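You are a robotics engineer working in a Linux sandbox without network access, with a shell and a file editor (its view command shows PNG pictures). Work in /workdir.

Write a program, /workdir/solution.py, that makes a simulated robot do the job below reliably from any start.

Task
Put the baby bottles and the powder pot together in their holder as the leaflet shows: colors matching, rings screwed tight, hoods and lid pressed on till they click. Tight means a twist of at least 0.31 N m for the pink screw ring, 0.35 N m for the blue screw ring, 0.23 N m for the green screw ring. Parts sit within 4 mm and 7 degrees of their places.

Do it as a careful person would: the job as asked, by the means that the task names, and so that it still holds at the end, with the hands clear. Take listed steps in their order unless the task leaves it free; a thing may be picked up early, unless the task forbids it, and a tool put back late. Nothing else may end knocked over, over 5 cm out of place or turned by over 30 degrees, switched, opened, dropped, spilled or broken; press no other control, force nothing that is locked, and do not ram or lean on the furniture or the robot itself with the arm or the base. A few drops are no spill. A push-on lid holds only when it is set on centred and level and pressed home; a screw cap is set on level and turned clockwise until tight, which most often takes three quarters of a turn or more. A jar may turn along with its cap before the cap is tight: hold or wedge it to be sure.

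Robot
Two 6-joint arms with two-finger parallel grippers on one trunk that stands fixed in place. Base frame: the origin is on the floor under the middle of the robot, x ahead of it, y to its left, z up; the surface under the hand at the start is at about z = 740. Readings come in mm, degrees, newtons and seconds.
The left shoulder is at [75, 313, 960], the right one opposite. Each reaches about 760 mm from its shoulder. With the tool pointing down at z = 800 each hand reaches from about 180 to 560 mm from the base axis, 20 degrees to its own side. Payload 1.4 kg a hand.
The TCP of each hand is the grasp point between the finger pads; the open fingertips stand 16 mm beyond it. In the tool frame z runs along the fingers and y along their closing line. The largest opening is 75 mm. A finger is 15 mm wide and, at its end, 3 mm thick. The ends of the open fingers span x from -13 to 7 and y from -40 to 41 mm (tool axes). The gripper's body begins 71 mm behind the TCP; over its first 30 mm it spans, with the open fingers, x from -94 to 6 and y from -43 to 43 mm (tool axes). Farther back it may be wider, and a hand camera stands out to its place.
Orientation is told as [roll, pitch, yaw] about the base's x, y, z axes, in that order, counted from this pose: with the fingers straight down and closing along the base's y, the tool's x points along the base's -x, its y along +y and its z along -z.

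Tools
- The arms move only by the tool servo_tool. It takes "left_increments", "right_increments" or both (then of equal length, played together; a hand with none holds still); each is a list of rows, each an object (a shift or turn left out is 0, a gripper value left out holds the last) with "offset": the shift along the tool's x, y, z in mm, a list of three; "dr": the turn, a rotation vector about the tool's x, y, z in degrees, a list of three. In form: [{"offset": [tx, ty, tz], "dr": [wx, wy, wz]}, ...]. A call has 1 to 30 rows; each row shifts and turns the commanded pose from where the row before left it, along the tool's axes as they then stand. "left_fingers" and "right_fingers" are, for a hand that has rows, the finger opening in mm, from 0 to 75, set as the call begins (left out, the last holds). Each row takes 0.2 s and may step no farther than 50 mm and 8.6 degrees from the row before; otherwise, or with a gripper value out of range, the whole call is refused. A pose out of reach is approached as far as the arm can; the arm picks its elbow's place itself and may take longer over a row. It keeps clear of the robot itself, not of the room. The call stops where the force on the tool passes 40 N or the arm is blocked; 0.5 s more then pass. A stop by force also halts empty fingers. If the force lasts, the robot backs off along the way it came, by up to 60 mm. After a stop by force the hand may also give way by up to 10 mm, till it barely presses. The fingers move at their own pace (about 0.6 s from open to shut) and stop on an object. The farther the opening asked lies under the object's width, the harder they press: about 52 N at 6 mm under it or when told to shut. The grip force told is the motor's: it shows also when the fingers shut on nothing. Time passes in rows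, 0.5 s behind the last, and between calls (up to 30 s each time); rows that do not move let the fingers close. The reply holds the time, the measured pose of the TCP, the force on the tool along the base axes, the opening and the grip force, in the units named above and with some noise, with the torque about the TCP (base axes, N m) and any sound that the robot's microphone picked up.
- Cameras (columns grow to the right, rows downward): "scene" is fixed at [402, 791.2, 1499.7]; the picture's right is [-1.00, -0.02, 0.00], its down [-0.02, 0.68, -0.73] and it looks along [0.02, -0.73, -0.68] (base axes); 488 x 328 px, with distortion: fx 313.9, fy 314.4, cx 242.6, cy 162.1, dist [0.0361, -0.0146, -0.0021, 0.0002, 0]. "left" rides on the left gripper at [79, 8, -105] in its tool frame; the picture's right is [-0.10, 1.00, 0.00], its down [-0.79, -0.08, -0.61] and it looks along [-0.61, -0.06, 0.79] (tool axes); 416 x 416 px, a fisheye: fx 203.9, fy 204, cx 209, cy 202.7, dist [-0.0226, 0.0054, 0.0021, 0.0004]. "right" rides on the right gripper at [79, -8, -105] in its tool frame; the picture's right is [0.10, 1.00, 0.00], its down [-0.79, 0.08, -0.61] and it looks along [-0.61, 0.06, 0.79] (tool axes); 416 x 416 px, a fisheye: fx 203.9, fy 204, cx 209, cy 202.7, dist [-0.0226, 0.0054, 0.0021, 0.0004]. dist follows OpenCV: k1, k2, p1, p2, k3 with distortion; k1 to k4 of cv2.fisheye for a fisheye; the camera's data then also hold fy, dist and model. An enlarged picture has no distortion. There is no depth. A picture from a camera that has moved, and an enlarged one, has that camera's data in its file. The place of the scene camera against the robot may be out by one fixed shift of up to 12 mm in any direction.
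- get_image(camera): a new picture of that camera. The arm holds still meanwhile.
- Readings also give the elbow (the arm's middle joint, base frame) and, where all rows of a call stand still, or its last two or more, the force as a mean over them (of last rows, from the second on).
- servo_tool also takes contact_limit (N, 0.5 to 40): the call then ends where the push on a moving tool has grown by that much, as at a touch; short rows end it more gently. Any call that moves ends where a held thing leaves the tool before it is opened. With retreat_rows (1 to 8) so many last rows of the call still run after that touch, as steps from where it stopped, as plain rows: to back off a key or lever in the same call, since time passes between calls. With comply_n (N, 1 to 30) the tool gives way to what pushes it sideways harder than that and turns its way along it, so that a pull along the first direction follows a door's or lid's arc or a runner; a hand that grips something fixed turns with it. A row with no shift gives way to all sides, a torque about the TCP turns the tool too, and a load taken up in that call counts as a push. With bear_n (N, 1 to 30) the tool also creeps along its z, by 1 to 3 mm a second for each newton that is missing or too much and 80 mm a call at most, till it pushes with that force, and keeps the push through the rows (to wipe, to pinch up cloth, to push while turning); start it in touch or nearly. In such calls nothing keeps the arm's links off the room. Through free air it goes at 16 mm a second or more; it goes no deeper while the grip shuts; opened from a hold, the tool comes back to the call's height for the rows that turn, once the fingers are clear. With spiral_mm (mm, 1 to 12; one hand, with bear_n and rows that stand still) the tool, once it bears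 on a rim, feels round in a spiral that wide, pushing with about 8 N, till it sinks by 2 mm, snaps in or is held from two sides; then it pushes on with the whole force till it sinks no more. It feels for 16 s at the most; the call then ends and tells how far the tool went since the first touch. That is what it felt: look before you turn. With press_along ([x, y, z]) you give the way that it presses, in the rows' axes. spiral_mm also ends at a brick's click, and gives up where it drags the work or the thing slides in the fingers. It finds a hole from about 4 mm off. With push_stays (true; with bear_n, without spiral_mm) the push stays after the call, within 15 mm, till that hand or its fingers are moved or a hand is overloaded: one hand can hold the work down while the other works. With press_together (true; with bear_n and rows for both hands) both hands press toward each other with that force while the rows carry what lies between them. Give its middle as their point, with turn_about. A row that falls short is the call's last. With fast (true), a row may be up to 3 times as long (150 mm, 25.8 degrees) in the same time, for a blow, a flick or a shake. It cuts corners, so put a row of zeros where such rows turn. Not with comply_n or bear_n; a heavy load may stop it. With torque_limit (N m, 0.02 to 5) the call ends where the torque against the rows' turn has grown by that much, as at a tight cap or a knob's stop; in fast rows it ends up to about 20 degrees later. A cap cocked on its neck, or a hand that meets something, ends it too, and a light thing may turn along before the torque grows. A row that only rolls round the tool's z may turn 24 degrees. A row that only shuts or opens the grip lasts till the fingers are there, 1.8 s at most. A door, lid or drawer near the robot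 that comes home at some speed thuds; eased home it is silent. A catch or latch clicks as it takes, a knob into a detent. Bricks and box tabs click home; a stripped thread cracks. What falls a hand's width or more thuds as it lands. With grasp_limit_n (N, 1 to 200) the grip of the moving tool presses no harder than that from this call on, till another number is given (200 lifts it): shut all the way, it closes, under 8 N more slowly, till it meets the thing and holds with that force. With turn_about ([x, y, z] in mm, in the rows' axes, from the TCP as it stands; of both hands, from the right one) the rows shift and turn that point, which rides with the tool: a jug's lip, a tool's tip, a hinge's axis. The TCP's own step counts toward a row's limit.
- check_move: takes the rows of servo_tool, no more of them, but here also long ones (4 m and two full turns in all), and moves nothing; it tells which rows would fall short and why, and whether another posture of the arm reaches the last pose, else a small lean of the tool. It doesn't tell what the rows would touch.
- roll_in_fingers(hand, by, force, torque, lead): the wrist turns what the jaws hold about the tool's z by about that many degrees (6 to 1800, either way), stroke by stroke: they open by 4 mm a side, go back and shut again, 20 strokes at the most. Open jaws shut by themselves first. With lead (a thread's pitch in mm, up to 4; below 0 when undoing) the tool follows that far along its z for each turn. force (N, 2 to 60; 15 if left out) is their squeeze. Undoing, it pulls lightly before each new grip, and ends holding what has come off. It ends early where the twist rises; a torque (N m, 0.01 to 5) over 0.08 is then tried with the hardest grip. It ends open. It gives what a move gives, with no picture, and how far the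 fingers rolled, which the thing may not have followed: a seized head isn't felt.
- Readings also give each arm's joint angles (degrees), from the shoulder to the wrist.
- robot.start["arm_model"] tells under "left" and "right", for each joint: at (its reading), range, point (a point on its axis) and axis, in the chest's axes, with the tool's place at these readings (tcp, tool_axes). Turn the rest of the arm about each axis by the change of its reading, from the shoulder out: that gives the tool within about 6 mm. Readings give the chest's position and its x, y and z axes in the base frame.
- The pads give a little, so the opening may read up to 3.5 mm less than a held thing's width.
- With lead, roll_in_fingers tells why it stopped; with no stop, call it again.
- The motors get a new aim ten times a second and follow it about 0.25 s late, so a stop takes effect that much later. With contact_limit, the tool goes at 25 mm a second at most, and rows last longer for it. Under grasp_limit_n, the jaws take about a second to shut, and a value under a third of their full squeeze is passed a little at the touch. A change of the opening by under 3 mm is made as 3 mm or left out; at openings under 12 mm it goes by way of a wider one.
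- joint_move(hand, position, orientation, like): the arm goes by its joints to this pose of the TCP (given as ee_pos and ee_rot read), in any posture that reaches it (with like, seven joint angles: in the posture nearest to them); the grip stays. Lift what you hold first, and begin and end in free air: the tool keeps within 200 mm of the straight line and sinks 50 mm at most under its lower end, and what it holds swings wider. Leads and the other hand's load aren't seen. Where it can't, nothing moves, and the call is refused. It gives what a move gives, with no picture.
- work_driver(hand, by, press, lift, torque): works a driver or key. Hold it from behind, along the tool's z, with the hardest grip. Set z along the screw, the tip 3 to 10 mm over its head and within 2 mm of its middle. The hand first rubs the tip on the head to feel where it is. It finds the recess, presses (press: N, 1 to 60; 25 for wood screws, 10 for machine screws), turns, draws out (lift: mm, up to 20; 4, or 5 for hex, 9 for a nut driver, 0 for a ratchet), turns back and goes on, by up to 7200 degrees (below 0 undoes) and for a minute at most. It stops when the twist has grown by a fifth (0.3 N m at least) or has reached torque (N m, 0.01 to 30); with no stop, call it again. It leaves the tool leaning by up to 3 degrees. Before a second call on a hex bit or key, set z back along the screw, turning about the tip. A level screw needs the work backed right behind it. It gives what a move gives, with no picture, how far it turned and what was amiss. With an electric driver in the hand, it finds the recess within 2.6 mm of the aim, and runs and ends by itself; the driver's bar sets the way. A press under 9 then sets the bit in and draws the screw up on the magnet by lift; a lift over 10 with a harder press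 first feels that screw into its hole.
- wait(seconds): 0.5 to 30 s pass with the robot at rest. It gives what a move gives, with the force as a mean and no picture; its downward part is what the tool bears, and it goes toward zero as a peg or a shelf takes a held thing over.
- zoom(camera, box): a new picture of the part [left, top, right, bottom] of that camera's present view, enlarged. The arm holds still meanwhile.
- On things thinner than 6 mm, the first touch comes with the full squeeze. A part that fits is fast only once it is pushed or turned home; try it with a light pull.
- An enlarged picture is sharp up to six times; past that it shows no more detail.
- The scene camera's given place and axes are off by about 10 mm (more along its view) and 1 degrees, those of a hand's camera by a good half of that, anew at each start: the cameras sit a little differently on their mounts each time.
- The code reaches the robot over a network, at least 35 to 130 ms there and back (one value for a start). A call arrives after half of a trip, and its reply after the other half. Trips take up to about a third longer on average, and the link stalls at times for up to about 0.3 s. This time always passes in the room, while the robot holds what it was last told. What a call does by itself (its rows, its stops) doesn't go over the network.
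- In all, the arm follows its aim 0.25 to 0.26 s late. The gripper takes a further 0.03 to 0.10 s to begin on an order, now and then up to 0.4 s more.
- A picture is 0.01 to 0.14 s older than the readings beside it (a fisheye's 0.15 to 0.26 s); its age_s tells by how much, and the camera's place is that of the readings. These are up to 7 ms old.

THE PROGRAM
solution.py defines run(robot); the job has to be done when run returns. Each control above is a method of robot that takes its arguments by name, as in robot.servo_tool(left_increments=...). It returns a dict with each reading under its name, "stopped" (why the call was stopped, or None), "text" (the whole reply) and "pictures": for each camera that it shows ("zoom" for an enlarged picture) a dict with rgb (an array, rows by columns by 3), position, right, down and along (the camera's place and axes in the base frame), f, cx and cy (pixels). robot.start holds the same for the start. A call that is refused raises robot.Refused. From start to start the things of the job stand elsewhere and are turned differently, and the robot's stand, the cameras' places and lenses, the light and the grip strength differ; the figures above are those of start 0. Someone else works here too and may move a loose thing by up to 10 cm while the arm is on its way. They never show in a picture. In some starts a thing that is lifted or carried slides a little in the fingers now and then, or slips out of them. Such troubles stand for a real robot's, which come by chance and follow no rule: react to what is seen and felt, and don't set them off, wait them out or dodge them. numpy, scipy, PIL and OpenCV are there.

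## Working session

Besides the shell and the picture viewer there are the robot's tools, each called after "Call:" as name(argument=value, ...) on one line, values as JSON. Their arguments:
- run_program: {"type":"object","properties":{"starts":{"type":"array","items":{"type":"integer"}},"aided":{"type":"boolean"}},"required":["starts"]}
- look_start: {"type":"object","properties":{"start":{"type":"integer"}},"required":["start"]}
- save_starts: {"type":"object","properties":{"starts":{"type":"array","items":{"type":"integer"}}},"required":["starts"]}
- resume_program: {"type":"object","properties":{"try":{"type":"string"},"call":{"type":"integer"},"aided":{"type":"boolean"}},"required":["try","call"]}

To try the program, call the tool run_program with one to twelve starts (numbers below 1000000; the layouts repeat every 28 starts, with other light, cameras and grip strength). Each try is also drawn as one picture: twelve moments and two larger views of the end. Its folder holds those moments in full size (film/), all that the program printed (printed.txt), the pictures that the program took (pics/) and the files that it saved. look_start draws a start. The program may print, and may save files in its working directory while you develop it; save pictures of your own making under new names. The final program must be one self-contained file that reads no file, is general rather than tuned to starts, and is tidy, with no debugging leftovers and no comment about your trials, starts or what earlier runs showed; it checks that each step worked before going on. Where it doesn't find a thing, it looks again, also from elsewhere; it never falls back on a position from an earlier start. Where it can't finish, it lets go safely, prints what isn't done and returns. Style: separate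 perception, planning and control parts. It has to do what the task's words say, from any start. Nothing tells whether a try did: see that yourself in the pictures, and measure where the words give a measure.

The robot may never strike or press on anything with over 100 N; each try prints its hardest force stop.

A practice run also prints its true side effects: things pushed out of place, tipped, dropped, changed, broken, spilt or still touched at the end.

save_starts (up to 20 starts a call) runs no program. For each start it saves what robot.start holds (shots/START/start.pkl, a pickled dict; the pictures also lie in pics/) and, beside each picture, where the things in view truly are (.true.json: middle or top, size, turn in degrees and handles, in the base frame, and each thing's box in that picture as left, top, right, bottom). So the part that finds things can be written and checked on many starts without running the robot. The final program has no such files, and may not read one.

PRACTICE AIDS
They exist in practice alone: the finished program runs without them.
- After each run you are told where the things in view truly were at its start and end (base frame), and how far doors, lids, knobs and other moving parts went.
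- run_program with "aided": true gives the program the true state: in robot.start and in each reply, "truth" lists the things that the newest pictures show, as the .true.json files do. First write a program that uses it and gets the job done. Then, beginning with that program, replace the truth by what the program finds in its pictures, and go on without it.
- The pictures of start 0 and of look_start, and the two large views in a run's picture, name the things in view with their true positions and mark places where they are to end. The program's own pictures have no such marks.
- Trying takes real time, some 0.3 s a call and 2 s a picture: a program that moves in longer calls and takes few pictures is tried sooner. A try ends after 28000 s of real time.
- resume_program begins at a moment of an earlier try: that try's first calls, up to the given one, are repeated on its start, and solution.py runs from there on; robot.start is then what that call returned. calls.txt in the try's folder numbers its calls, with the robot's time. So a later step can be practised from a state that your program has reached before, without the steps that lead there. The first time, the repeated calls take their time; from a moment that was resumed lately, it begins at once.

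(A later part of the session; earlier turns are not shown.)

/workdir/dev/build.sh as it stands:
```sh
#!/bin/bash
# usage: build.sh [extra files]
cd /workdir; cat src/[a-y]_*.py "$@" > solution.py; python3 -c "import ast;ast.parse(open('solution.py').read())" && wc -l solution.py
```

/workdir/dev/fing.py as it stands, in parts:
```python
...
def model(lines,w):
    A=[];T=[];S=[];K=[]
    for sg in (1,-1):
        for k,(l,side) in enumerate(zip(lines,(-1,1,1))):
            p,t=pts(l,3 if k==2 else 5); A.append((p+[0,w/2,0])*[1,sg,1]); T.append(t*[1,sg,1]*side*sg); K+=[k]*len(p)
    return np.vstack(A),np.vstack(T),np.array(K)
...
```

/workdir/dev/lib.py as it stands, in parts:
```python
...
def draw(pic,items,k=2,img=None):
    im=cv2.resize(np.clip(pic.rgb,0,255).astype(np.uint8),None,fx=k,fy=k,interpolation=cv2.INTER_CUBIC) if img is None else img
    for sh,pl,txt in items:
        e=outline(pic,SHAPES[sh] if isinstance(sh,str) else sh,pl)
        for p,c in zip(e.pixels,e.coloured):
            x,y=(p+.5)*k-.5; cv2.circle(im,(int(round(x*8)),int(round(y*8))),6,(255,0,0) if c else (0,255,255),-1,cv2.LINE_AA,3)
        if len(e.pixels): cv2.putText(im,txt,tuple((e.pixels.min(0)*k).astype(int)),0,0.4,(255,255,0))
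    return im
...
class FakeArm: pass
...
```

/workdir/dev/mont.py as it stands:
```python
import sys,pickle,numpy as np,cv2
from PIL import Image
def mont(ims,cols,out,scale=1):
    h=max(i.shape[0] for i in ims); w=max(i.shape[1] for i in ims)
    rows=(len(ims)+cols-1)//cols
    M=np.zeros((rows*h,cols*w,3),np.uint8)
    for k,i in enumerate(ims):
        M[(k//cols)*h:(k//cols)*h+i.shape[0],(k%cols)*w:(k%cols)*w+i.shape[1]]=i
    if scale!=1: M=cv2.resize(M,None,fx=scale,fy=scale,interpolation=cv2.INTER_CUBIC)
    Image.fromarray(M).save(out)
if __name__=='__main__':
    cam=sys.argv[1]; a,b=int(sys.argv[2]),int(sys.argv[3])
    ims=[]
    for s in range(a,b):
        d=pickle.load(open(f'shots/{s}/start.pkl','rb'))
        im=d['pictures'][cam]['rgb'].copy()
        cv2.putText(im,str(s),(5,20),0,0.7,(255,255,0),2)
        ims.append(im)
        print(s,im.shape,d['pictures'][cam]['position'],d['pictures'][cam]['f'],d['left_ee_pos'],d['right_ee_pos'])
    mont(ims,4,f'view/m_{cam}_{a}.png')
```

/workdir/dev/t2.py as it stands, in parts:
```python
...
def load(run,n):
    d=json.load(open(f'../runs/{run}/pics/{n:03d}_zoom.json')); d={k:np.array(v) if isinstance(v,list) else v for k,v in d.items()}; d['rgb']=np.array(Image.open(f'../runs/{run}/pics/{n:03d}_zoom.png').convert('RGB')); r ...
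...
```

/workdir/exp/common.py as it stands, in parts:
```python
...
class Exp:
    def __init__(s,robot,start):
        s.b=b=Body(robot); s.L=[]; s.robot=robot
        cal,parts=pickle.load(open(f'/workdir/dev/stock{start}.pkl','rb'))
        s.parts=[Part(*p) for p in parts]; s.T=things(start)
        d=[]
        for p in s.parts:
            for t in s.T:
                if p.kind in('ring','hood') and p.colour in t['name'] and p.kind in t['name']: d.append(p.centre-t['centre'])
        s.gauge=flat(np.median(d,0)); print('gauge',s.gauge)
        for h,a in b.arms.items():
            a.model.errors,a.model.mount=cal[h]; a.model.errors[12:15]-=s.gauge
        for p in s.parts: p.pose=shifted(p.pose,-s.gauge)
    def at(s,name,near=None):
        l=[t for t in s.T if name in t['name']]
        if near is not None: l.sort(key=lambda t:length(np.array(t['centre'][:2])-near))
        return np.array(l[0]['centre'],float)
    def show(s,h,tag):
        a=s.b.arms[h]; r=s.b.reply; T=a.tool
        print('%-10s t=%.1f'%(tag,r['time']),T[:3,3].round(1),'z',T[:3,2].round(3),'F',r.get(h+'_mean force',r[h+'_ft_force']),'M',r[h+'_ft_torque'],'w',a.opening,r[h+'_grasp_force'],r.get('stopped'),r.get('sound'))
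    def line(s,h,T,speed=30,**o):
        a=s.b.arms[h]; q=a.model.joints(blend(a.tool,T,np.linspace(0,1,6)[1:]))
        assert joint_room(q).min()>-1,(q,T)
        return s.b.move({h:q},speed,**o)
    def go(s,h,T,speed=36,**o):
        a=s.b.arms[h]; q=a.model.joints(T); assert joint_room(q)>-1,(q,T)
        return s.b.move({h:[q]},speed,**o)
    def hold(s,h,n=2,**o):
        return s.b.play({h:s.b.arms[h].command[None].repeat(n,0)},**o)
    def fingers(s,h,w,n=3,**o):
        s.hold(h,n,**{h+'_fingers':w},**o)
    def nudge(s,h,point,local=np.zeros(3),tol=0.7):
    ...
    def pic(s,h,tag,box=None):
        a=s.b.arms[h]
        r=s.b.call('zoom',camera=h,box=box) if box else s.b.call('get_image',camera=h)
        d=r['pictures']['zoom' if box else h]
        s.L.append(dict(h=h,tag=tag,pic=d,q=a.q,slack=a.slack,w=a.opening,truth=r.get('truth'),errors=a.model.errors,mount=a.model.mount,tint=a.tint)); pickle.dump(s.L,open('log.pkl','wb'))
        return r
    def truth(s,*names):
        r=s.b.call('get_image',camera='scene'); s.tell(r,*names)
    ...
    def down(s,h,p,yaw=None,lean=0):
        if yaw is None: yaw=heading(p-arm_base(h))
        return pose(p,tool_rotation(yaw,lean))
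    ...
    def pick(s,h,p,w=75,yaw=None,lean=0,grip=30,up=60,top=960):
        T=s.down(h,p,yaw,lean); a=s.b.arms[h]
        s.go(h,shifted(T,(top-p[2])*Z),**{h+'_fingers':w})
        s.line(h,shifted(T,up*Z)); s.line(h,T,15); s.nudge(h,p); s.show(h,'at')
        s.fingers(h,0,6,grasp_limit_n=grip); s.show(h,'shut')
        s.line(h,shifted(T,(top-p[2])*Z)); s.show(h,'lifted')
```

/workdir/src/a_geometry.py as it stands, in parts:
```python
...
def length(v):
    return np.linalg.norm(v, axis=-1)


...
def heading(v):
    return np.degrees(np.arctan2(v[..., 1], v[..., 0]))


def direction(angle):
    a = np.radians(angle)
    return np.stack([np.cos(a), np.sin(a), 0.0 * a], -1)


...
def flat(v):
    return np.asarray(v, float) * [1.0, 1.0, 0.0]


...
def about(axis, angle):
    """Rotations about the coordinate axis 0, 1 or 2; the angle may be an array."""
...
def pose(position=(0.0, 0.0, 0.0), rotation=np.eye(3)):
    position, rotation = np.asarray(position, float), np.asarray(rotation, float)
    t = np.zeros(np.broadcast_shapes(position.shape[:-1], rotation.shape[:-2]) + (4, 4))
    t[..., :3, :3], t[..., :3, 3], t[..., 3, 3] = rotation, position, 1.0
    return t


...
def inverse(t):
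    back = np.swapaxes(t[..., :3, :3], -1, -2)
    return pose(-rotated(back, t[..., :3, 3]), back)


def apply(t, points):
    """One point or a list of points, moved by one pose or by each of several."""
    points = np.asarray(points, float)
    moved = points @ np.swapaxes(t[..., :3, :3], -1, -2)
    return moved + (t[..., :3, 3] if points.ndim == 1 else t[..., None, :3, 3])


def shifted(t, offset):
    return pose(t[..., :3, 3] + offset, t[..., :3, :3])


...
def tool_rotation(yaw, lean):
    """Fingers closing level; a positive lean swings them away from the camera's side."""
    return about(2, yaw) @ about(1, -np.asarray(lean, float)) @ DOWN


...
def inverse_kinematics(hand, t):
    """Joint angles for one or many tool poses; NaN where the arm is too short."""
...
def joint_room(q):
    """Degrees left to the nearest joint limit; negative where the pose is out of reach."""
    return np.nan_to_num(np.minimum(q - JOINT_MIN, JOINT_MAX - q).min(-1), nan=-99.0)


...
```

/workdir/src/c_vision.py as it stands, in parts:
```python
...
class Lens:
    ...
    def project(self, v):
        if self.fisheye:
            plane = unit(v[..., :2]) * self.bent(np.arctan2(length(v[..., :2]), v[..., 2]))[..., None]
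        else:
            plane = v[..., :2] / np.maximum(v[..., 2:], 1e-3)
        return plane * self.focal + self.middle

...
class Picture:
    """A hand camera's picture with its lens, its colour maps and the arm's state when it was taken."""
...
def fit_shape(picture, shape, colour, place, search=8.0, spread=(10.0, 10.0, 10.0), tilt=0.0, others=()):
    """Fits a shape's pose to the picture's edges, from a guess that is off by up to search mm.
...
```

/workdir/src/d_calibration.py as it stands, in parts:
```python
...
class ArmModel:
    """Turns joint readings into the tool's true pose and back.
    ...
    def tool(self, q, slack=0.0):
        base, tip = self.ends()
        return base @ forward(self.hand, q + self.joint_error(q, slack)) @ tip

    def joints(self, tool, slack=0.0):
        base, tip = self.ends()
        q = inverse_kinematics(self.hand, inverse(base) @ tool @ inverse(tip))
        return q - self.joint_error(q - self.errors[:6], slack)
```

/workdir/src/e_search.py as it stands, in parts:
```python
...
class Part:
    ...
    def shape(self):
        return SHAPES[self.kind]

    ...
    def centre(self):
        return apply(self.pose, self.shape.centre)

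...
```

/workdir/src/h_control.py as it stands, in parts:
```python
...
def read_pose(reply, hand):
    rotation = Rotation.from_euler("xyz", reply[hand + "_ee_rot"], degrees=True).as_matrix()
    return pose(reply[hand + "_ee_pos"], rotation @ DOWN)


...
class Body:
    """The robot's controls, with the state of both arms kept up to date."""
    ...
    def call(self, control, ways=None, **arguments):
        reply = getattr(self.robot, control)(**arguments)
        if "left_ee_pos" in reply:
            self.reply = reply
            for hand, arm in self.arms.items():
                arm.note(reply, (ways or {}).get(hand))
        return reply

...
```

```bash
cd /workdir && grep -v -E '^(left_|chest|right_elbow|right_joint|right_ee|right_ft|right_gr)' runs/012_start20/printed.txt | head -70
```

```text
gauge [-3.84 -2.39  0.  ]
    nudge [-0.84  1.57] [-0.15 -0.58] [ 0.01  0.28 -0.01  0.04 -0.4   0.  ]
    nudge [0.53 1.28] [-0.31 -0.15] [-0.    0.01 -0.02 -0.01  0.   -0.  ]
    nudge [0.45 1.2 ] [-0.29 -0.16] [-0.01  0.06  0.05 -0.44  0.   -0.  ]
at         t=11.9 [345.6  15.9 842.3] z [-0.    0.01 -1.  ] F [-0.4, -0.2, 0.3] M [-0.05, 0.01, 0.0] w 60.2 0.0 None None
shut       t=14.1 [345.2  16.1 842.3] z [-0.01  0.01 -1.  ] F [-0.92, -1.33, 0.68] M [0.02, -0.02, 0.04] w 51.2 27.3 None None
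lifted     t=15.6 [345.   14.9 929.1] z [-0.  0. -1.] F [-2.7, -2.9, -0.7] M [0.06, -0.01, 0.03] w 51.2 27.5 None None
     * blue baby bottle [346.0, 17.0, 883.0] yaw -98.0 tilt 0
    nudge [ 1.66 -1.79] [-0.14  0.49] [-0.09  0.01  0.11 -0.1   0.7  -0.09]
    nudge [0.5  1.34] [-0.16 -0.22] [-0.05  0.13  0.47 -0.63 -0.38  0.08]
    nudge [0.78 0.38] [-0.14 -0.01] [-0.07  0.06 -0.09 -0.47 -0.1  -0.13]
    nudge [-2.12 -0.85] [ 0.38 -0.01] [0.16 0.08 0.09 0.51 0.1  0.02]
    nudge [0.96 0.36] [-0.17  0.01] [-0.15  0.04 -0.01 -0.54 -0.02  0.13]
over       t=23.3 [ 393.5 -162.2  880.5] z [ 0. -0. -1.] F [-0.7, 0.1, 0.0] M [-0.03, 0.01, 0.0] w 51.2 27.9 None None
     * bottle holder [393.0, -203.0, 757.0] yaw -89.0 tilt 0
     * blue baby bottle [394.0, -162.0, 836.0] yaw -124.0 tilt 0
down       t=26.1 [ 391.4 -163.6  848.6] z [-0.   -0.01 -1.  ] F [-0.3, -0.2, 0.5] M [0.0, 0.04, 0.0] w 51.2 27.8 stopped in row 10 (right hand): the force on the tool changed by as much as was asked; the commanded pose now lies on the row's line, as far along as the tool got None
time: 26.1
right joints allow a turn about the tool's z of: [120.0, -120.0]
stopped in row 10 (right hand): the force on the tool changed by as much as was asked; the commanded pose now lies on the row's line, as far along as the tool got
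     * bottle holder [393.0, -203.0, 757.0] yaw -89.0 tilt 0
     * blue baby bottle [391.0, -163.0, 804.0] yaw -124.0 tilt 0
bear       t=28.7 [ 391.8 -163.2  847.6] z [-0.   -0.01 -1.  ] F [1.15, -0.47, 8.75] M [0.15, 0.08, 0.0] w 51.2 27.3 None None
time: 28.7
right_mean force: [1.15, -0.47, 8.75]
right joints allow a turn about the tool's z of: [120.0, -120.0]
     * bottle holder [393.0, -203.0, 757.0] yaw -89.0 tilt 0
     * blue baby bottle [391.0, -164.0, 804.0] yaw -124.0 tilt 0
still      t=29.9 [ 391.8 -163.3  847.6] z [-0.   -0.01 -1.  ] F [1.37, -0.23, 9.82] M [0.12, 0.1, -0.05] w 51.2 27.3 None None
   resync [-0.01 -0.12 -0.08  0.36 -0.01  0.04] 30.8
resync     t=30.8 [ 391.3 -163.5  848.7] z [-0.   -0.01 -1.  ] F [0.7, 0.6, -0.9] M [-0.05, 0.02, -0.01] w 51.2 26.9 None None
twist      t=32.6 [ 391.3 -160.9  848.2] z [-0.01 -0.01 -1.  ] F [-0.3, 0.0, -0.6] M [-0.02, 0.04, 0.06] w 51.2 27.2 None None
time: 32.6
right joints allow a turn about the tool's z of: [90.0, -150.0]
     * bottle holder [393.0, -203.0, 757.0] yaw -89.0 tilt 0
     * blue baby bottle [391.0, -162.0, 804.0] yaw -153.0 tilt 1
twist25    t=36.4 [ 393.4 -160.3  832.4] z [ 0.01  0.01 -1.  ] F [-1.5, -2.5, 20.6] M [-0.35, 0.22, 0.16] w 51.5 28.8 None None
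time: 36.4
right joints allow a turn about the tool's z of: [60.0, -180.0]
     * bottle holder [393.0, -203.0, 757.0] yaw -89.0 tilt 0
     * blue baby bottle [392.0, -162.0, 804.0] yaw -177.0 tilt 0
   resync [-0.11 -0.33 -0.08  0.43 -0.12 -0.21] 37.3
up         t=40.2 [ 393.3 -161.1  903.6] z [ 0.    0.01 -1.  ] F [0.9, -0.6, -1.5] M [-0.02, 0.0, -0.02] w 60.5 0.1 None None
     * bottle holder [393.0, -203.0, 757.0] yaw -89.0 tilt 0
     * blue baby bottle [392.0, -163.0, 804.0] yaw -178.0 tilt 0
```

View /workdir/runs/012_start20/film.png

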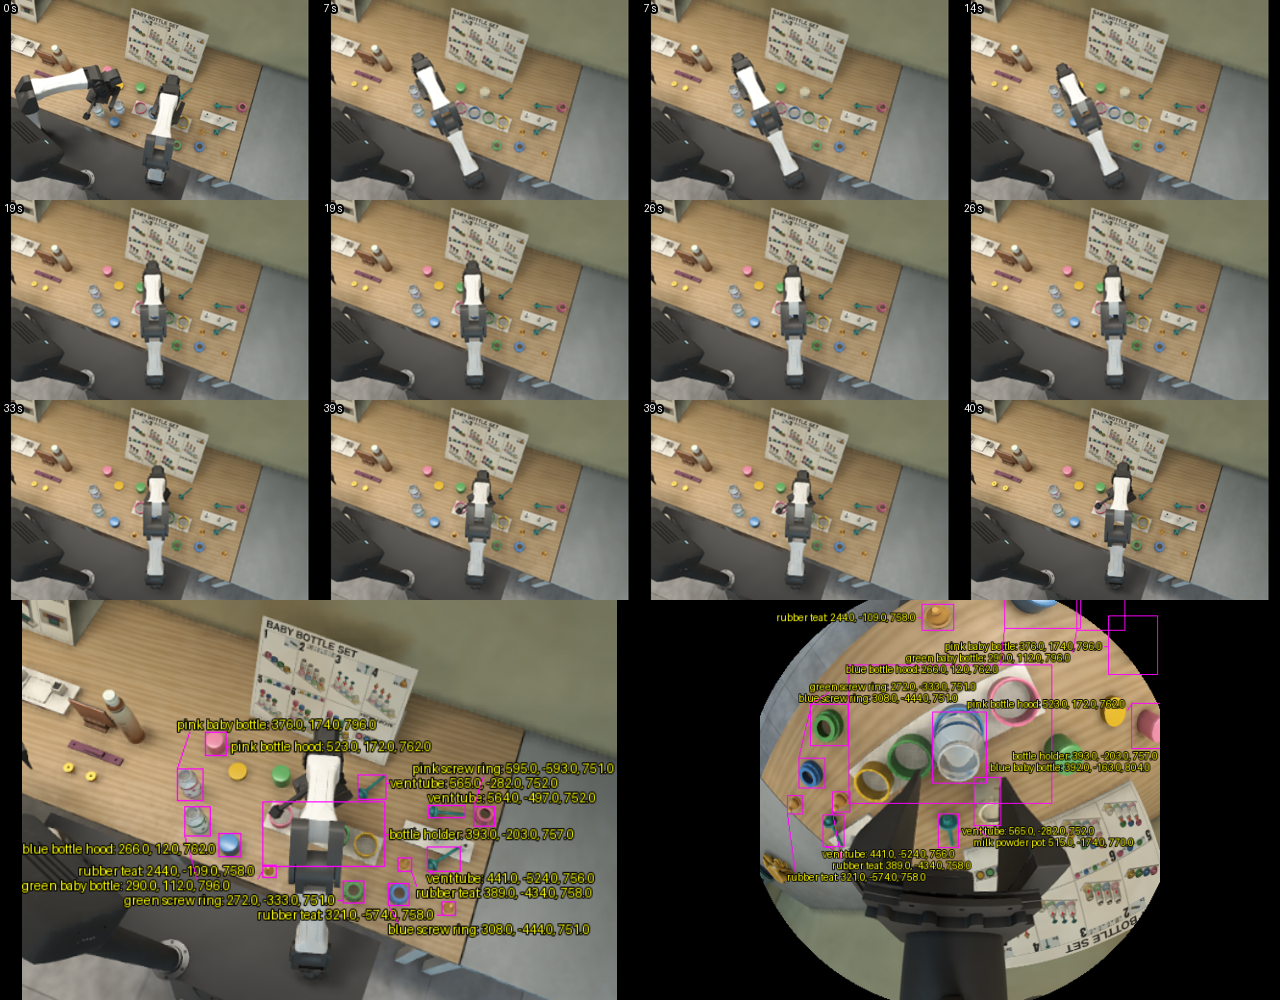

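```bash
cd /workdir/dev && cat > t8.py <<'E'
from lib import *
# approach direction phi = horizontal direction in which the fingers point
for L,h in((-55,830),(-65,825),(-75,835)):
  print('lean',L)
  for y in (250,150,50,-50,-150,-250):
    row=[]
    for x in (250,300,350,400,450,500,550):
        phi=np.arange(-180,180,5.)
        T=pose([x,y,h],tool_rotation(phi+180,L))
        ok=joint_room(inverse_kinematics('left',T))>4
        s=''
        if ok.any():
            idx=np.flatnonzero(ok); runs=np.split(idx,np.flatnonzero(np.diff(idx)>1)+1)
            s=','.join('%d..%d'%(phi[r[0]],phi[r[-1]]) for r in runs)
        row.append('%22s'%s)
    print('%5d'%y,*row)
E
python3 t8.py
```

```text
lean -55
  250      -165..-55,25..135      -135..-50,25..115      -120..-55,35..100       -110..-60,45..95       -105..-60,45..90        -95..-65,50..80        -90..-65,55..75
  150        -165..-75,0..90       -145..-75,15..85       -135..-75,20..80       -120..-75,30..75       -115..-75,35..70       -105..-75,40..65        -95..-75,45..60
   50      -160..-100,-5..55       -150..-100,5..55       -140..-95,15..55       -130..-95,20..55       -120..-90,25..55       -110..-90,30..50       -100..-90,35..45
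  -50      -155..-115,-5..35       -145..-110,0..35      -140..-110,10..35      -130..-105,15..35      -120..-105,20..35      -110..-100,25..30             -100..-100
 -150     -150..-125,-10..15       -140..-120,0..20       -135..-120,5..20      -125..-115,10..15      -115..-110,15..15                                              
 -250     -135..-135,-10..-5      -130..-130,-5..-5                                                                                                                   
lean -65
  250      -140..-50,20..110      -120..-50,25..100       -110..-55,40..90       -100..-60,45..85        -95..-65,50..80        -90..-65,55..75        -85..-70,55..75
  150        -150..-75,0..70       -135..-80,15..70       -125..-80,25..70       -115..-80,30..65       -105..-80,35..65       -100..-80,40..65        -95..-80,45..60
   50      -150..-105,-5..45       -140..-100,5..45       -130..-95,15..50       -120..-95,20..50       -115..-95,30..50       -105..-90,35..50       -100..-90,35..45
  -50      -150..-120,-5..25       -140..-115,5..30      -135..-110,10..30      -125..-110,15..35      -115..-105,20..35      -110..-105,25..30      -100..-100,30..30
 -150      -145..-130,-5..10       -140..-125,0..15       -130..-120,5..15      -120..-120,10..15      -115..-115,15..15                                              
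 -250      -140..-135,-5..-5             -130..-130                                                                                                                   
lean -75
  250       -120..-50,20..90       -105..-55,30..80        -95..-60,40..75        -90..-65,50..75        -85..-65,55..75        -85..-70,55..70        -80..-70,60..70
  150        -135..-80,5..55       -120..-80,15..55       -110..-80,25..55       -105..-80,35..55       -100..-85,40..60        -95..-85,45..60        -90..-85,50..55
   50       -140..-105,0..35      -130..-105,10..35      -120..-100,20..40      -115..-100,25..40       -110..-95,30..45       -105..-95,35..45       -100..-95,40..45
  -50       -140..-120,0..20       -135..-120,5..25      -125..-115,15..25      -120..-110,20..30      -115..-110,25..30      -110..-105,30..30                       
 -150       -145..-135,0..10       -135..-130,5..10      -130..-125,10..15      -120..-120,15..15                                                                     
 -250             -140..-140                                                                                                                                          
```

```bash
cd /workdir/dev && cat > t9.py <<'E'
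from lib import *
cal,parts=pickle.load(open('stock20.pkl','rb'))
for k,c,p in parts:
    if k=='vent':
        print(p[:3,3],p[:3,2])
        ax=p[:3,2]; head=apply(p,[0,0,93])
        for flip in (0,180):
            for L in (-30,-15,0,15,30,45,50):
                T=pose(head,tool_rotation(heading(ax)+flip,L))
                r=joint_room(inverse_kinematics('right',T))
                G=inverse(p)@T
                ok=[]
                for a in range(0,360,15):
                    P=pose([393,-163,740+8+112-87],about(2,a))@G
                    if min(joint_room(inverse_kinematics('right',shifted(P,z*Z))) for z in (0,50,95))>3: ok.append(a)
                print('  ',flip,L,'room %.0f'%r,'place lean %.0f'%np.degrees(np.arctan2(-G[2,0],-G[2,2])),ok)
E
python3 t9.py
```

```text
[ 478.19 -559.95  745.47] [-0.8   0.59  0.08]
   0 -30 room -55 place lean 55 [165, 180, 195, 210, 225, 240, 255, 270, 285, 300, 315]
   0 -15 room -55 place lean 70 [165, 180, 195, 210, 225, 240, 255, 270, 285, 300]
   0 0 room -56 place lean 85 [180, 195, 285, 300]
   0 15 room -57 place lean 100 []
   0 30 room -58 place lean 115 []
   0 45 room -99 place lean 130 []
   0 50 room -99 place lean 135 []
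   180 -30 room -99 place lean -115 []
   180 -15 room 16 place lean -100 []
   180 0 room 43 place lean -85 []
   180 15 room 68 place lean -70 [165, 180, 300, 315]
   180 30 room 52 place lean -55 [165, 180, 300, 315]
   180 45 room 37 place lean -40 [150, 165, 180, 300, 315, 330]
   180 50 room 33 place lean -35 [150, 165, 180, 300, 315, 330]
[ 608.62 -309.22  736.29] [-0.88  0.44  0.2 ]
   0 -30 room -26 place lean 48 [150, 165, 180, 195, 210, 225, 240, 255, 270, 285, 300, 315]
   0 -15 room -26 place lean 63 [150, 165, 180, 195, 210, 225, 240, 255, 270, 285, 300]
   0 0 room -29 place lean 78 [165, 180, 195, 210, 240, 255, 270, 285]
   0 15 room -33 place lean 93 []
   0 30 room -99 place lean 108 []
   0 45 room -99 place lean 123 []
   0 50 room -99 place lean 128 []
   180 -30 room -99 place lean -108 []
   180 -15 room -99 place lean -93 []
   180 0 room 27 place lean -78 [165, 300]
   180 15 room 54 place lean -63 [150, 165, 285, 300]
   180 30 room 72 place lean -48 [150, 165, 180, 285, 300, 315]
   180 45 room 61 place lean -33 [135, 150, 165, 285, 300, 315]
   180 50 room 56 place lean -28 [135, 150, 165, 285, 300, 315]
[ 579.09 -551.73  737.81] [-0.31  0.94  0.17]
   0 -30 room 0 place lean 50 [0, 195, 210, 225, 240, 255, 270, 285, 300, 315, 330, 345]
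   0 -15 room -1 place lean 65 [210, 225, 240, 255, 270, 285, 300, 315, 330, 345]
   0 0 room -5 place lean 80 [210, 225, 240, 300, 315, 330]
   0 15 room -10 place lean 95 []
   0 30 room -99 place lean 110 []
   0 45 room -99 place lean 125 []
   0 50 room -99 place lean 130 []
   180 -30 room -99 place lean -110 []
   180 -15 room -99 place lean -95 []
   180 0 room -99 place lean -80 [210, 345]
   180 15 room 36 place lean -65 [195, 210, 330, 345]
   180 30 room 55 place lean -50 [0, 195, 210, 225, 330, 345]
   180 45 room 49 place lean -35 [0, 180, 195, 210, 225, 330, 345]
   180 50 room 45 place lean -30 [0, 180, 195, 210, 330, 345]
```

```bash
cd /workdir && cat >> exp/common.py <<'E'
    def part(s,kind,colour=None,near=None):
        l=[p for p in s.parts if p.kind==kind and colour in(None,p.colour)]
        if near is not None: l.sort(key=lambda p:length(p.centre[:2]-near))
        return l[0]
    def look(s,h,p,tag,tilt=0,spread=(8,8,1),others=()):
        a=s.b.arms[h]; cam=a.tool@a.model.mount
        lens=Lens(s.lens[h]); mid=apply(p.pose,p.shape.height/2*Z); c=lens.project(apply(inverse(cam),mid))
        half=int(np.clip(204*(max(p.shape.radius,p.shape.height/2)+25)/length(mid-cam[:3,3]),45,130))
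        c=np.clip(c,half,416-half).astype(int)
        r=s.pic(h,tag,[int(c[0]-half),int(c[1]-half),int(c[0]+half),int(c[1]+half)])
        f=fit_shape(Picture(r['pictures']['zoom'],a),p.shape,p.colour,p.pose,8,spread,tilt,others)
        s.L[-1].update(kind=p.kind,colour=p.colour,guess=p.pose,fit=f.pose)
        print('   look',tag,'q %.2f'%f.quality,(apply(f.pose,p.shape.centre)).round(1),f.pose[:3,2],'moved',(apply(f.pose,p.shape.centre)-p.centre).round(1))
        return f.pose
E
python3 - <<'E'
import re
s=open('/workdir/exp/common.py').read()
s=s.replace("        s.b=b=Body(robot); s.L=[]; s.robot=robot\n","""        st=pickle.load(open(f'/workdir/shots/{start}/start.pkl','rb')); s.lens=st['pictures']
        first=robot.start; fresh=first['time']<0.01
        if not fresh: robot.start=st
        s.b=b=Body(robot); s.L=[]; s.robot=robot
        if not fresh:
            r=b.call('get_image',camera='scene')
            if 'left_ee_pos' not in r: b.call('wait',seconds=0.5)
            for h,a in b.arms.items(): a.command=read_pose(b.reply,h)
""")
open('/workdir/exp/common.py','w').write(s)
E
cat > exp/p2.py <<'E'
def run(robot):
    e=Exp(robot,20); h='right'; a=e.b.arms[h]
    e.go('left',e.down('left',np.array([200,480,1000.])))
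    B=e.at('blue baby'); H=e.at('holder'); W=H+direction(-89)*(-40); W[2]=748
    e.pick(h,np.array([B[0],B[1],740+95.]),w=70,top=930,up=50)
    T=e.down(h,W+95*Z)
    e.go(h,shifted(T,70*Z)); e.line(h,shifted(T,36*Z),15); e.nudge(h,W,np.array([0,0,95.]),1.2)
    st=e.line(h,shifted(a.tool,-42*Z),5,contact_limit=6); e.show(h,'down')
    e.fingers(h,66); e.line(h,shifted(a.tool,70*Z))
    bottle=Part('bottle','blue',pose(W)); bottle.pose=e.look(h,bottle,'bottle',2); e.truth('blue baby')
    W=bottle.pose[:3,3]; W[2]=748
    # vent
    v=e.part('vent',near=[565,-282]); v.pose=shifted(v.pose,(743.6-v.pose[2,3])*0.5*Z)
    def grasp(): 
        R=tool_rotation(heading(v.axis)+180,45); return pose(apply(v.pose,[0,0,95])-7*R[:,2],R)
    T=grasp(); e.go(h,shifted(T,170*Z-60*T[:3,2]),right_fingers=40); e.line(h,shifted(T,40*Z-40*T[:3,2]))
    v.pose=e.look(h,v,'vent',5,(8,8,4)); T=grasp()
    e.line(h,shifted(T,-20*T[:3,2]),15); e.line(h,T,8); e.show(h,'at vent'); print(T[:3,3]); e.pic(h,'at vent',[110,60,310,260])
    e.fingers(h,0,6,grasp_limit_n=25); e.show(h,'shut')
    G=inverse(a.tool)@v.pose
    e.line(h,shifted(T,220*Z-40*X))
    v.pose=a.tool@G; v.pose=e.look(h,v,'vent held',8,(3,3,3)); G=inverse(a.tool)@v.pose; print(G); e.truth('vent')
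    best=None
    for az in range(0,360,5):
        P=pose(W+25*Z,about(2,az))@inverse(G)
        r=min(joint_room(a.model.joints(shifted(P,z*Z))) for z in (0,50,100))
        if best is None or r>best[0]: best=(r,P)
    P=best[1]; print(best[0],P)
    e.go(h,shifted(P,125*Z)); e.line(h,shifted(P,100*Z)); e.nudge(h,W,G[:3,3],2)
    e.pic(h,'vent over'); e.line(h,shifted(P,14*Z),20); e.nudge(h,W,apply(G,[0,0,85]),1); e.pic(h,'vent near',[110,60,310,260])
    e.line(h,shifted(a.tool,-20*Z),5,contact_limit=4); e.show(h,'vent down'); print(apply(a.tool@G,[0,0,87])); e.pic(h,'vent down',[110,60,310,260])
    e.fingers(h,40); e.line(h,shifted(a.tool,60*Z-20*a.tool[:3,2])); e.show(h,'up')
    v.pose=pose(W+25*Z); e.look(h,v,'vent in',2,(3,3,3)); e.truth('vent','blue baby')
    # teat
    t=e.part('teat',near=[389,-434]); t.pose=pose(flat(e.at('teat',[389,-434]))+740*Z)
    T=e.down(h,t.pose[:3,3]+21*Z); e.go(h,shifted(T,200*Z),right_fingers=50); e.line(h,shifted(T,60*Z)); t.pose=e.look(h,t,'teat')
    T=e.down(h,flat(t.pose[:3,3])+761*Z); e.line(h,T,15); e.nudge(h,T[:3,3],tol=1); e.show(h,'at teat')
    e.fingers(h,0,6,grasp_limit_n=10); e.show(h,'shut'); G=inverse(a.tool)@t.pose
    e.line(h,shifted(T,160*Z)); t.pose=a.tool@G; t.pose=e.look(h,t,'teat held',4,(2,2,2)); G=inverse(a.tool)@t.pose; print(G); e.truth('teat')
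    P=e.down(h,W+(115+21)*Z); e.go(h,shifted(P,40*Z)); e.line(h,shifted(P,16*Z),10); e.nudge(h,W,G[:3,3],1); e.pic(h,'teat near',[110,60,310,260])
    e.line(h,shifted(a.tool,-22*Z),5,contact_limit=4); e.show(h,'teat down'); print(apply(a.tool@G,[0,0,0])); e.pic(h,'teat down',[110,60,310,260])
    e.fingers(h,50); e.line(h,shifted(a.tool,55*Z)); t.pose=pose(W+115*Z); e.look(h,t,'teat on',2,(3,3,3)); e.truth('vent','blue baby','teat')
    # ring
    r=e.part('ring','blue'); r.pose=pose(flat(e.at('blue screw'))+740*Z)
    T=e.down(h,r.pose[:3,3]+20*Z); e.go(h,shifted(T,200*Z),right_fingers=72); e.line(h,shifted(T,60*Z)); r.pose=e.look(h,r,'ring')
    T=e.down(h,flat(r.pose[:3,3])+760*Z); e.line(h,T,15); e.nudge(h,T[:3,3],tol=1); e.show(h,'at ring')
    e.fingers(h,0,6,grasp_limit_n=30); e.show(h,'shut'); G=inverse(a.tool)@r.pose
    e.line(h,shifted(T,190*Z)); r.pose=a.tool@G; r.pose=e.look(h,r,'ring held',4,(2,2,2)); G=inverse(a.tool)@r.pose; print(G); e.truth('blue screw')
    P=e.down(h,W+(100+20)*Z); e.go(h,shifted(P,70*Z)); e.line(h,shifted(P,45*Z),10); e.nudge(h,W,G[:3,3],1); e.pic(h,'ring over',[110,60,310,260])
    e.line(h,shifted(P,22*Z),8); e.nudge(h,W,G[:3,3],1); e.pic(h,'ring near',[110,60,310,260])
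    e.line(h,shifted(a.tool,-26*Z),5,contact_limit=5); e.show(h,'ring down'); print(apply(a.tool@G,[0,0,0])); e.pic(h,'ring down',[110,60,310,260])
    e.truth('blue screw','blue baby','teat')
    e.hold(h,8,bear_n=10); e.show(h,'bear');  e.truth('blue screw','blue baby')
E
dev/build.sh exp/common.py exp/p2.py
```

```text
1173 solution.py
```

Call:
run_program(starts=[20], aided=true)

```text
start 20: the program ran to its end; ended at 111 s after 90 calls; force stops 0; side effects: bb ring1 is still touched; picture: runs/013_start20/film.png
truly, at the start (base frame, mm): bottle holder middle [393.0, -203.0, 757.0], turned -89.0 degrees; pink baby bottle middle [376.0, 174.0, 796.0], turned -142.0 degrees; vent tube middle [565.0, -282.0, 752.0], turned -114.0 degrees; rubber teat middle [244.0, -109.0, 758.0], turned 109.0 degrees; blue baby bottle middle [345.0, 16.0, 796.0], turned -98.0 degrees; vent tube middle [441.0, -524.0, 756.0], turned -123.0 degrees; rubber teat middle [389.0, -434.0, 758.0], turned 12.0 degrees; green baby bottle middle [290.0, 112.0, 796.0], turned -101.0 degrees; vent tube middle [564.0, -497.0, 752.0], turned -172.0 degrees; rubber teat middle [321.0, -574.0, 758.0], turned -122.0 degrees; milk powder pot middle [515.0, -174.0, 770.0], turned 19.0 degrees; pink screw ring middle [595.0, -593.0, 751.0], turned 151.0 degrees; pink bottle hood middle [523.0, 172.0, 762.0], turned -131.0 degrees; blue screw ring middle [308.0, -444.0, 751.0], turned 37.0 degrees; blue bottle hood middle [266.0, 12.0, 762.0], turned -115.0 degrees; green screw ring middle [272.0, -333.0, 751.0], turned 86.0 degrees
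truly, at the end (base frame, mm): bottle holder middle [392.0, -203.0, 757.0], turned -89.0 degrees; pink baby bottle middle [376.0, 174.0, 796.0], turned -142.0 degrees; vent tube middle [392.0, -162.0, 825.0], turned -153.0 degrees; rubber teat middle [244.0, -109.0, 758.0], turned 109.0 degrees; blue baby bottle middle [391.0, -162.0, 804.0], turned -124.0 degrees; vent tube middle [442.0, -522.0, 756.0], turned -122.0 degrees; rubber teat middle [392.0, -162.0, 883.0], turned 75.0 degrees; green baby bottle middle [290.0, 112.0, 796.0], turned -101.0 degrees; vent tube middle [564.0, -497.0, 752.0], turned -172.0 degrees; rubber teat middle [321.0, -574.0, 758.0], turned -122.0 degrees; milk powder pot middle [515.0, -174.0, 770.0], turned 19.0 degrees; pink screw ring middle [595.0, -593.0, 751.0], turned 151.0 degrees; pink bottle hood middle [523.0, 172.0, 762.0], turned -131.0 degrees; blue screw ring middle [391.0, -162.0, 866.0], turned 90.0 degrees; blue bottle hood middle [266.0, 12.0, 762.0], turned -115.0 degrees; green screw ring middle [272.0, -333.0, 751.0], turned 86.0 degrees
 ring q 0.83 [ 308.8 -445.1  757.9] [-0.  0.  1.] moved [ 0.8 -1.1  2.9]
    nudge [-0.05 -1.28] [-0.14  0.39] [-0.12  0.    0.35 -0.51  0.21 -0.01]
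    nudge [ 0.91 -0.49] [-0.25 -0.01] [-0.    0.15 -0.07  0.1   0.   -0.  ]
    nudge [ 1.34 -0.71] [-0.36 -0.02] [-0.1   0.02  0.04 -0.07  0.   -0.  ]
    nudge [ 1.6 -0.3] [-0.36 -0.19] [ 0.04 -0.02  0.   -0.37 -0.31 -0.02]
at ring    t=87.4 [ 308.9 -445.   758.3] z [ 0.01 -0.   -1.  ] F [-0.3, 0.6, 0.1] M [0.01, 0.0, 0.0] w 71.7 0.0 None None
shut       t=90.1 [ 309.6 -445.5  757.3] z [ 0.01 -0.01 -1.  ] F [-0.09, 0.39, 0.48] M [0.0, 0.04, -0.02] w 51.5 25.5 None None
   look ring held q 0.90 [ 311.2 -444.4  949.1] [0. 0. 1.] moved [ 1.1 -0.4 -1.2]
[[-0.86  0.5  -0.   -0.27]
 [ 0.5   0.86  0.    0.11]
 [ 0.    0.   -1.   15.61]
 [ 0.    0.    0.    1.  ]]
     * blue screw ring [312.0, -445.0, 942.0] yaw 37.0 tilt 0
    nudge [-2.61 -2.11] [0.72 0.29] [ 0.08  0.02  0.24  1.63 -0.02 -0.11]
    nudge [4.88 0.85] [-1.09  0.35] [-0.06 -0.01  0.03 -0.78  0.01  0.01]
    nudge [ 2.17 -0.07] [-0.44  0.29] [ 0.22 -0.04 -0.04 -0.12  0.    0.06]
    nudge [ 1.72 -0.98] [-0.27  0.49] [-0.25  0.09 -0.    0.04  0.01 -0.08]
    nudge [ 1.61 -0.12] [-0.32  0.23] [ 0.04 -0.02  0.03 -0.04 -0.01  0.02]
    nudge [-2.   -1.66] [0.56 0.23] [ 0.01 -0.06  0.79  0.77 -0.    0.  ]
    nudge [4.64 1.09] [-1.05  0.26] [ 0.07  0.06 -0.01 -0.77  0.11  0.08]
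    nudge [ 1.95 -0.18] [-0.39  0.29] [-0.07  0.01  0.01 -0.21 -0.   -0.03]
    nudge [ 1.08 -0.31] [-0.2   0.22] [-0.01 -0.    0.    0.    0.   -0.01]
    nudge [ 1.09 -0.25] [-0.2   0.21] [ 0.    0.01  0.   -0.01  0.    0.  ]
ring down  t=108.2 [ 391.6 -161.5  874.9] z [-0.01 -0.   -1.  ] F [-0.3, 0.1, 0.1] M [0.02, -0.02, 0.0] w 51.5 25.8 stopped in row 6 (right hand): the force on the tool changed by as much as was asked; the commanded pose now lies on the row's line, as far along as the tool got None
[ 391.66 -161.35  859.28]
     * rubber teat [244.0, -109.0, 758.0] yaw 109.0 tilt 0
     * blue baby bottle [391.0, -162.0, 804.0] yaw -124.0 tilt 1
     * rubber teat [392.0, -162.0, 883.0] yaw 75.0 tilt 1
     * rubber teat [321.0, -574.0, 758.0] yaw -122.0 tilt 0
     * blue screw ring [391.0, -162.0, 867.0] yaw 90.0 tilt 1
bear       t=110.5 [ 392.2 -161.3  873.7] z [-0.01 -0.   -1.  ] F [0.67, 0.01, 6.65] M [0.08, -0.12, -0.02] w 51.5 25.9 None None
     * blue baby bottle [391.0, -162.0, 804.0] yaw -124.0 tilt 1
     * blue screw ring [391.0, -162.0, 866.0] yaw 90.0 tilt 1
```

```bash
cd /workdir && grep -v nudge runs/013_start20/printed.txt | cut -c1-170 | head -64; cd dev; cat > v.py <<'E'
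from lib import *
L=pickle.load(open(f'/workdir/runs/{sys.argv[1]}/log.pkl','rb')); ims=[]
for x in L:
    if len(sys.argv)>3 and not any(k in x['tag'] for k in sys.argv[3:]): continue
    im=x['pic']['rgb'].copy()
    if 'fit' in x:
        a=FakeArm(); a.model=ArmModel(x['h'],x['mount']); a.model.errors=x['errors']; a.q,a.slack,a.opening,a.tint=x['q'],x['slack'],x['w'],x['tint']
        im=draw(Picture(x['pic'],a),[(x['kind'],x['fit'],'')],1)
    cv2.putText(im,x['tag'],(5,15),0,0.5,(255,255,0)); ims.append(im)
mont(ims,int(sys.argv[2]),'/workdir/view/a.png')
E
python3 v.py 013_start20 4
```

```text
gauge [-3.84 -2.39  0.  ]
at         t=9.7 [345.3  15.6 837.5] z [ 0.  0. -1.] F [-0.7, 0.3, 0.1] M [0.0, 0.05, -0.02] w 70.1 0.0 None None
shut       t=12.2 [344.8  15.4 835.2] z [ 0.  0. -1.] F [-0.74, -1.42, 0.64] M [0.0, 0.0, -0.01] w 51.5 27.1 None None
lifted     t=14.0 [345.8  16.  929.2] z [ 0.  0. -1.] F [-1.2, -2.3, -1.9] M [0.03, -0.01, 0.0] w 51.5 27.3 None None
down       t=20.8 [ 392.3 -162.4  841. ] z [-0. -0. -1.] F [-0.6, 0.9, 4.5] M [-0.04, -0.05, 0.01] w 51.5 28.0 None None
   look bottle q 0.64 [ 390.7 -161.7  832.2] [0.01 0.   1.  ] moved [-1.6  1.3  4.2]
     * blue baby bottle [392.0, -162.0, 804.0] yaw -123.0 tilt 0
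   look vent q 1.00 [ 539.7 -267.1  758.7] [-0.87  0.42  0.24] moved [4.4 1.3 1.2]
at vent    t=33.0 [ 528.8 -260.1  765.4] z [ 0.64 -0.31 -0.71] F [-0.4, 0.2, 1.5] M [-0.01, 0.04, -0.03] w 41.6 0.1 None None
[ 529.08 -261.94  765.29]
shut       t=35.4 [ 531.7 -259.8  766.9] z [ 0.65 -0.3  -0.7 ] F [-0.84, 0.37, 0.74] M [0.02, -0.02, -0.03] w 33.3 22.6 None None
   look vent held q 0.75 [ 497.8 -268.9  975. ] [-0.87  0.46  0.14] moved [3.1 2.4 0.5]
[[ -0.72   0.34   0.6  -56.05]
 [  0.45   0.89   0.04  -2.97]
 [ -0.53   0.3   -0.8   84.07]
 [  0.     0.     0.     1.  ]]
     * vent tube [525.0, -284.0, 968.0] yaw -114.0 tilt 81
     * vent tube [441.0, -524.0, 756.0] yaw -123.0 tilt 88
     * vent tube [564.0, -497.0, 752.0] yaw -172.0 tilt 81
26.75267971840036 [[   0.      1.      0.05  389.34]
 [   0.8    -0.03    0.6  -167.78]
 [   0.6     0.04   -0.8   873.9 ]
 [   0.      0.      0.      1.  ]]
vent down  t=47.4 [ 389.9 -165.5  879.2] z [ 0.05  0.61 -0.79] F [-1.4, 0.4, 1.6] M [0.03, -0.05, 0.02] w 33.3 22.3 stopped in row 6 (right hand): the force on the tool c
[ 390.84 -159.29  865.37]
up         t=50.4 [ 388.5 -176.2  955.6] z [ 0.04  0.61 -0.79] F [0.2, 1.2, -1.6] M [0.01, -0.01, 0.0] w 40.3 0.1 None None
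   look vent in q 0.99 [ 393.7 -163.   864.2] [-0.   -0.03  1.  ] moved [ 3.4 -1.3  3.2]
     * vent tube [392.0, -162.0, 825.0] yaw -155.0 tilt 0
     * blue baby bottle [392.0, -162.0, 804.0] yaw -124.0 tilt 0
     * vent tube [441.0, -524.0, 756.0] yaw -123.0 tilt 88
     * vent tube [564.0, -497.0, 752.0] yaw -172.0 tilt 81
   look teat q 0.99 [ 390.8 -434.6  751.5] [-0.  0.  1.] moved [ 1.8 -0.6  3.5]
at teat    t=62.2 [ 390.  -435.9  759.4] z [ 0.01 -0.   -1.  ] F [-0.9, 0.4, 0.3] M [-0.01, -0.02, -0.02] w 50.2 0.1 None None
shut       t=65.7 [ 390.2 -435.6  759.4] z [ 0.01  0.   -1.  ] F [-0.97, 0.68, 0.2] M [-0.01, 0.04, -0.02] w 26.6 10.0 None None
   look teat held q 0.42 [ 393.6 -439.   908.1] [0.1  0.07 0.99] moved [ 3.9 -5.2 -4.5]
[[-0.92  0.38 -0.06 -5.22]
 [ 0.37  0.92  0.09 -2.92]
 [ 0.09  0.06 -0.99 20.36]
 [ 0.    0.    0.    1.  ]]
     * rubber teat [244.0, -109.0, 758.0] yaw 109.0 tilt 0
     * rubber teat [393.0, -437.0, 918.0] yaw 23.0 tilt 0
     * rubber teat [321.0, -574.0, 758.0] yaw -122.0 tilt 0
teat down  t=75.0 [ 384.3 -162.   895.9] z [-0.03 -0.   -1.  ] F [-1.2, -0.2, -0.8] M [0.0, 0.0, 0.01] w 26.6 10.4 stopped in row 3 (right hand): the force on the tool ch
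[ 389.64 -162.76  875.35]
   look teat on q 0.85 [ 389.2 -162.   878.5] [-0. -0.  1.] moved [-1.1 -0.3  7.5]
     * vent tube [392.0, -163.0, 825.0] yaw -155.0 tilt 0
     * rubber teat [244.0, -109.0, 758.0] yaw 109.0 tilt 0
     * blue baby bottle [392.0, -162.0, 804.0] yaw -124.0 tilt 0
     * vent tube [442.0, -522.0, 756.0] yaw -122.0 tilt 88
     * rubber teat [391.0, -162.0, 883.0] yaw 70.0 tilt 0
     * vent tube [564.0, -497.0, 752.0] yaw -172.0 tilt 81
     * rubber teat [321.0, -574.0, 758.0] yaw -122.0 tilt 0
   look ring q 0.83 [ 308.8 -445.1  757.9] [-0.  0.  1.] moved [ 0.8 -1.1  2.9]
at ring    t=87.4 [ 308.9 -445.   758.3] z [ 0.01 -0.   -1.  ] F [-0.3, 0.6, 0.1] M [0.01, 0.0, 0.0] w 71.7 0.0 None None
shut       t=90.1 [ 309.6 -445.5  757.3] z [ 0.01 -0.01 -1.  ] F [-0.09, 0.39, 0.48] M [0.0, 0.04, -0.02] w 51.5 25.5 None None
   look ring held q 0.90 [ 311.2 -444.4  949.1] [0. 0. 1.] moved [ 1.1 -0.4 -1.2]
[[-0.86  0.5  -0.   -0.27]
 [ 0.5   0.86  0.    0.11]
 [ 0.    0.   -1.   15.61]
 [ 0.    0.    0.    1.  ]]
     * blue screw ring [312.0, -445.0, 942.0] yaw 37.0 tilt 0
ring down  t=108.2 [ 391.6 -161.5  874.9] z [-0.01 -0.   -1.  ] F [-0.3, 0.1, 0.1] M [0.02, -0.02, 0.0] w 51.5 25.8 stopped in row 6 (right hand): the force on the tool c
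[ 391.66 -161.35  859.28]
     * rubber teat [244.0, -109.0, 758.0] yaw 109.0 tilt 0
```

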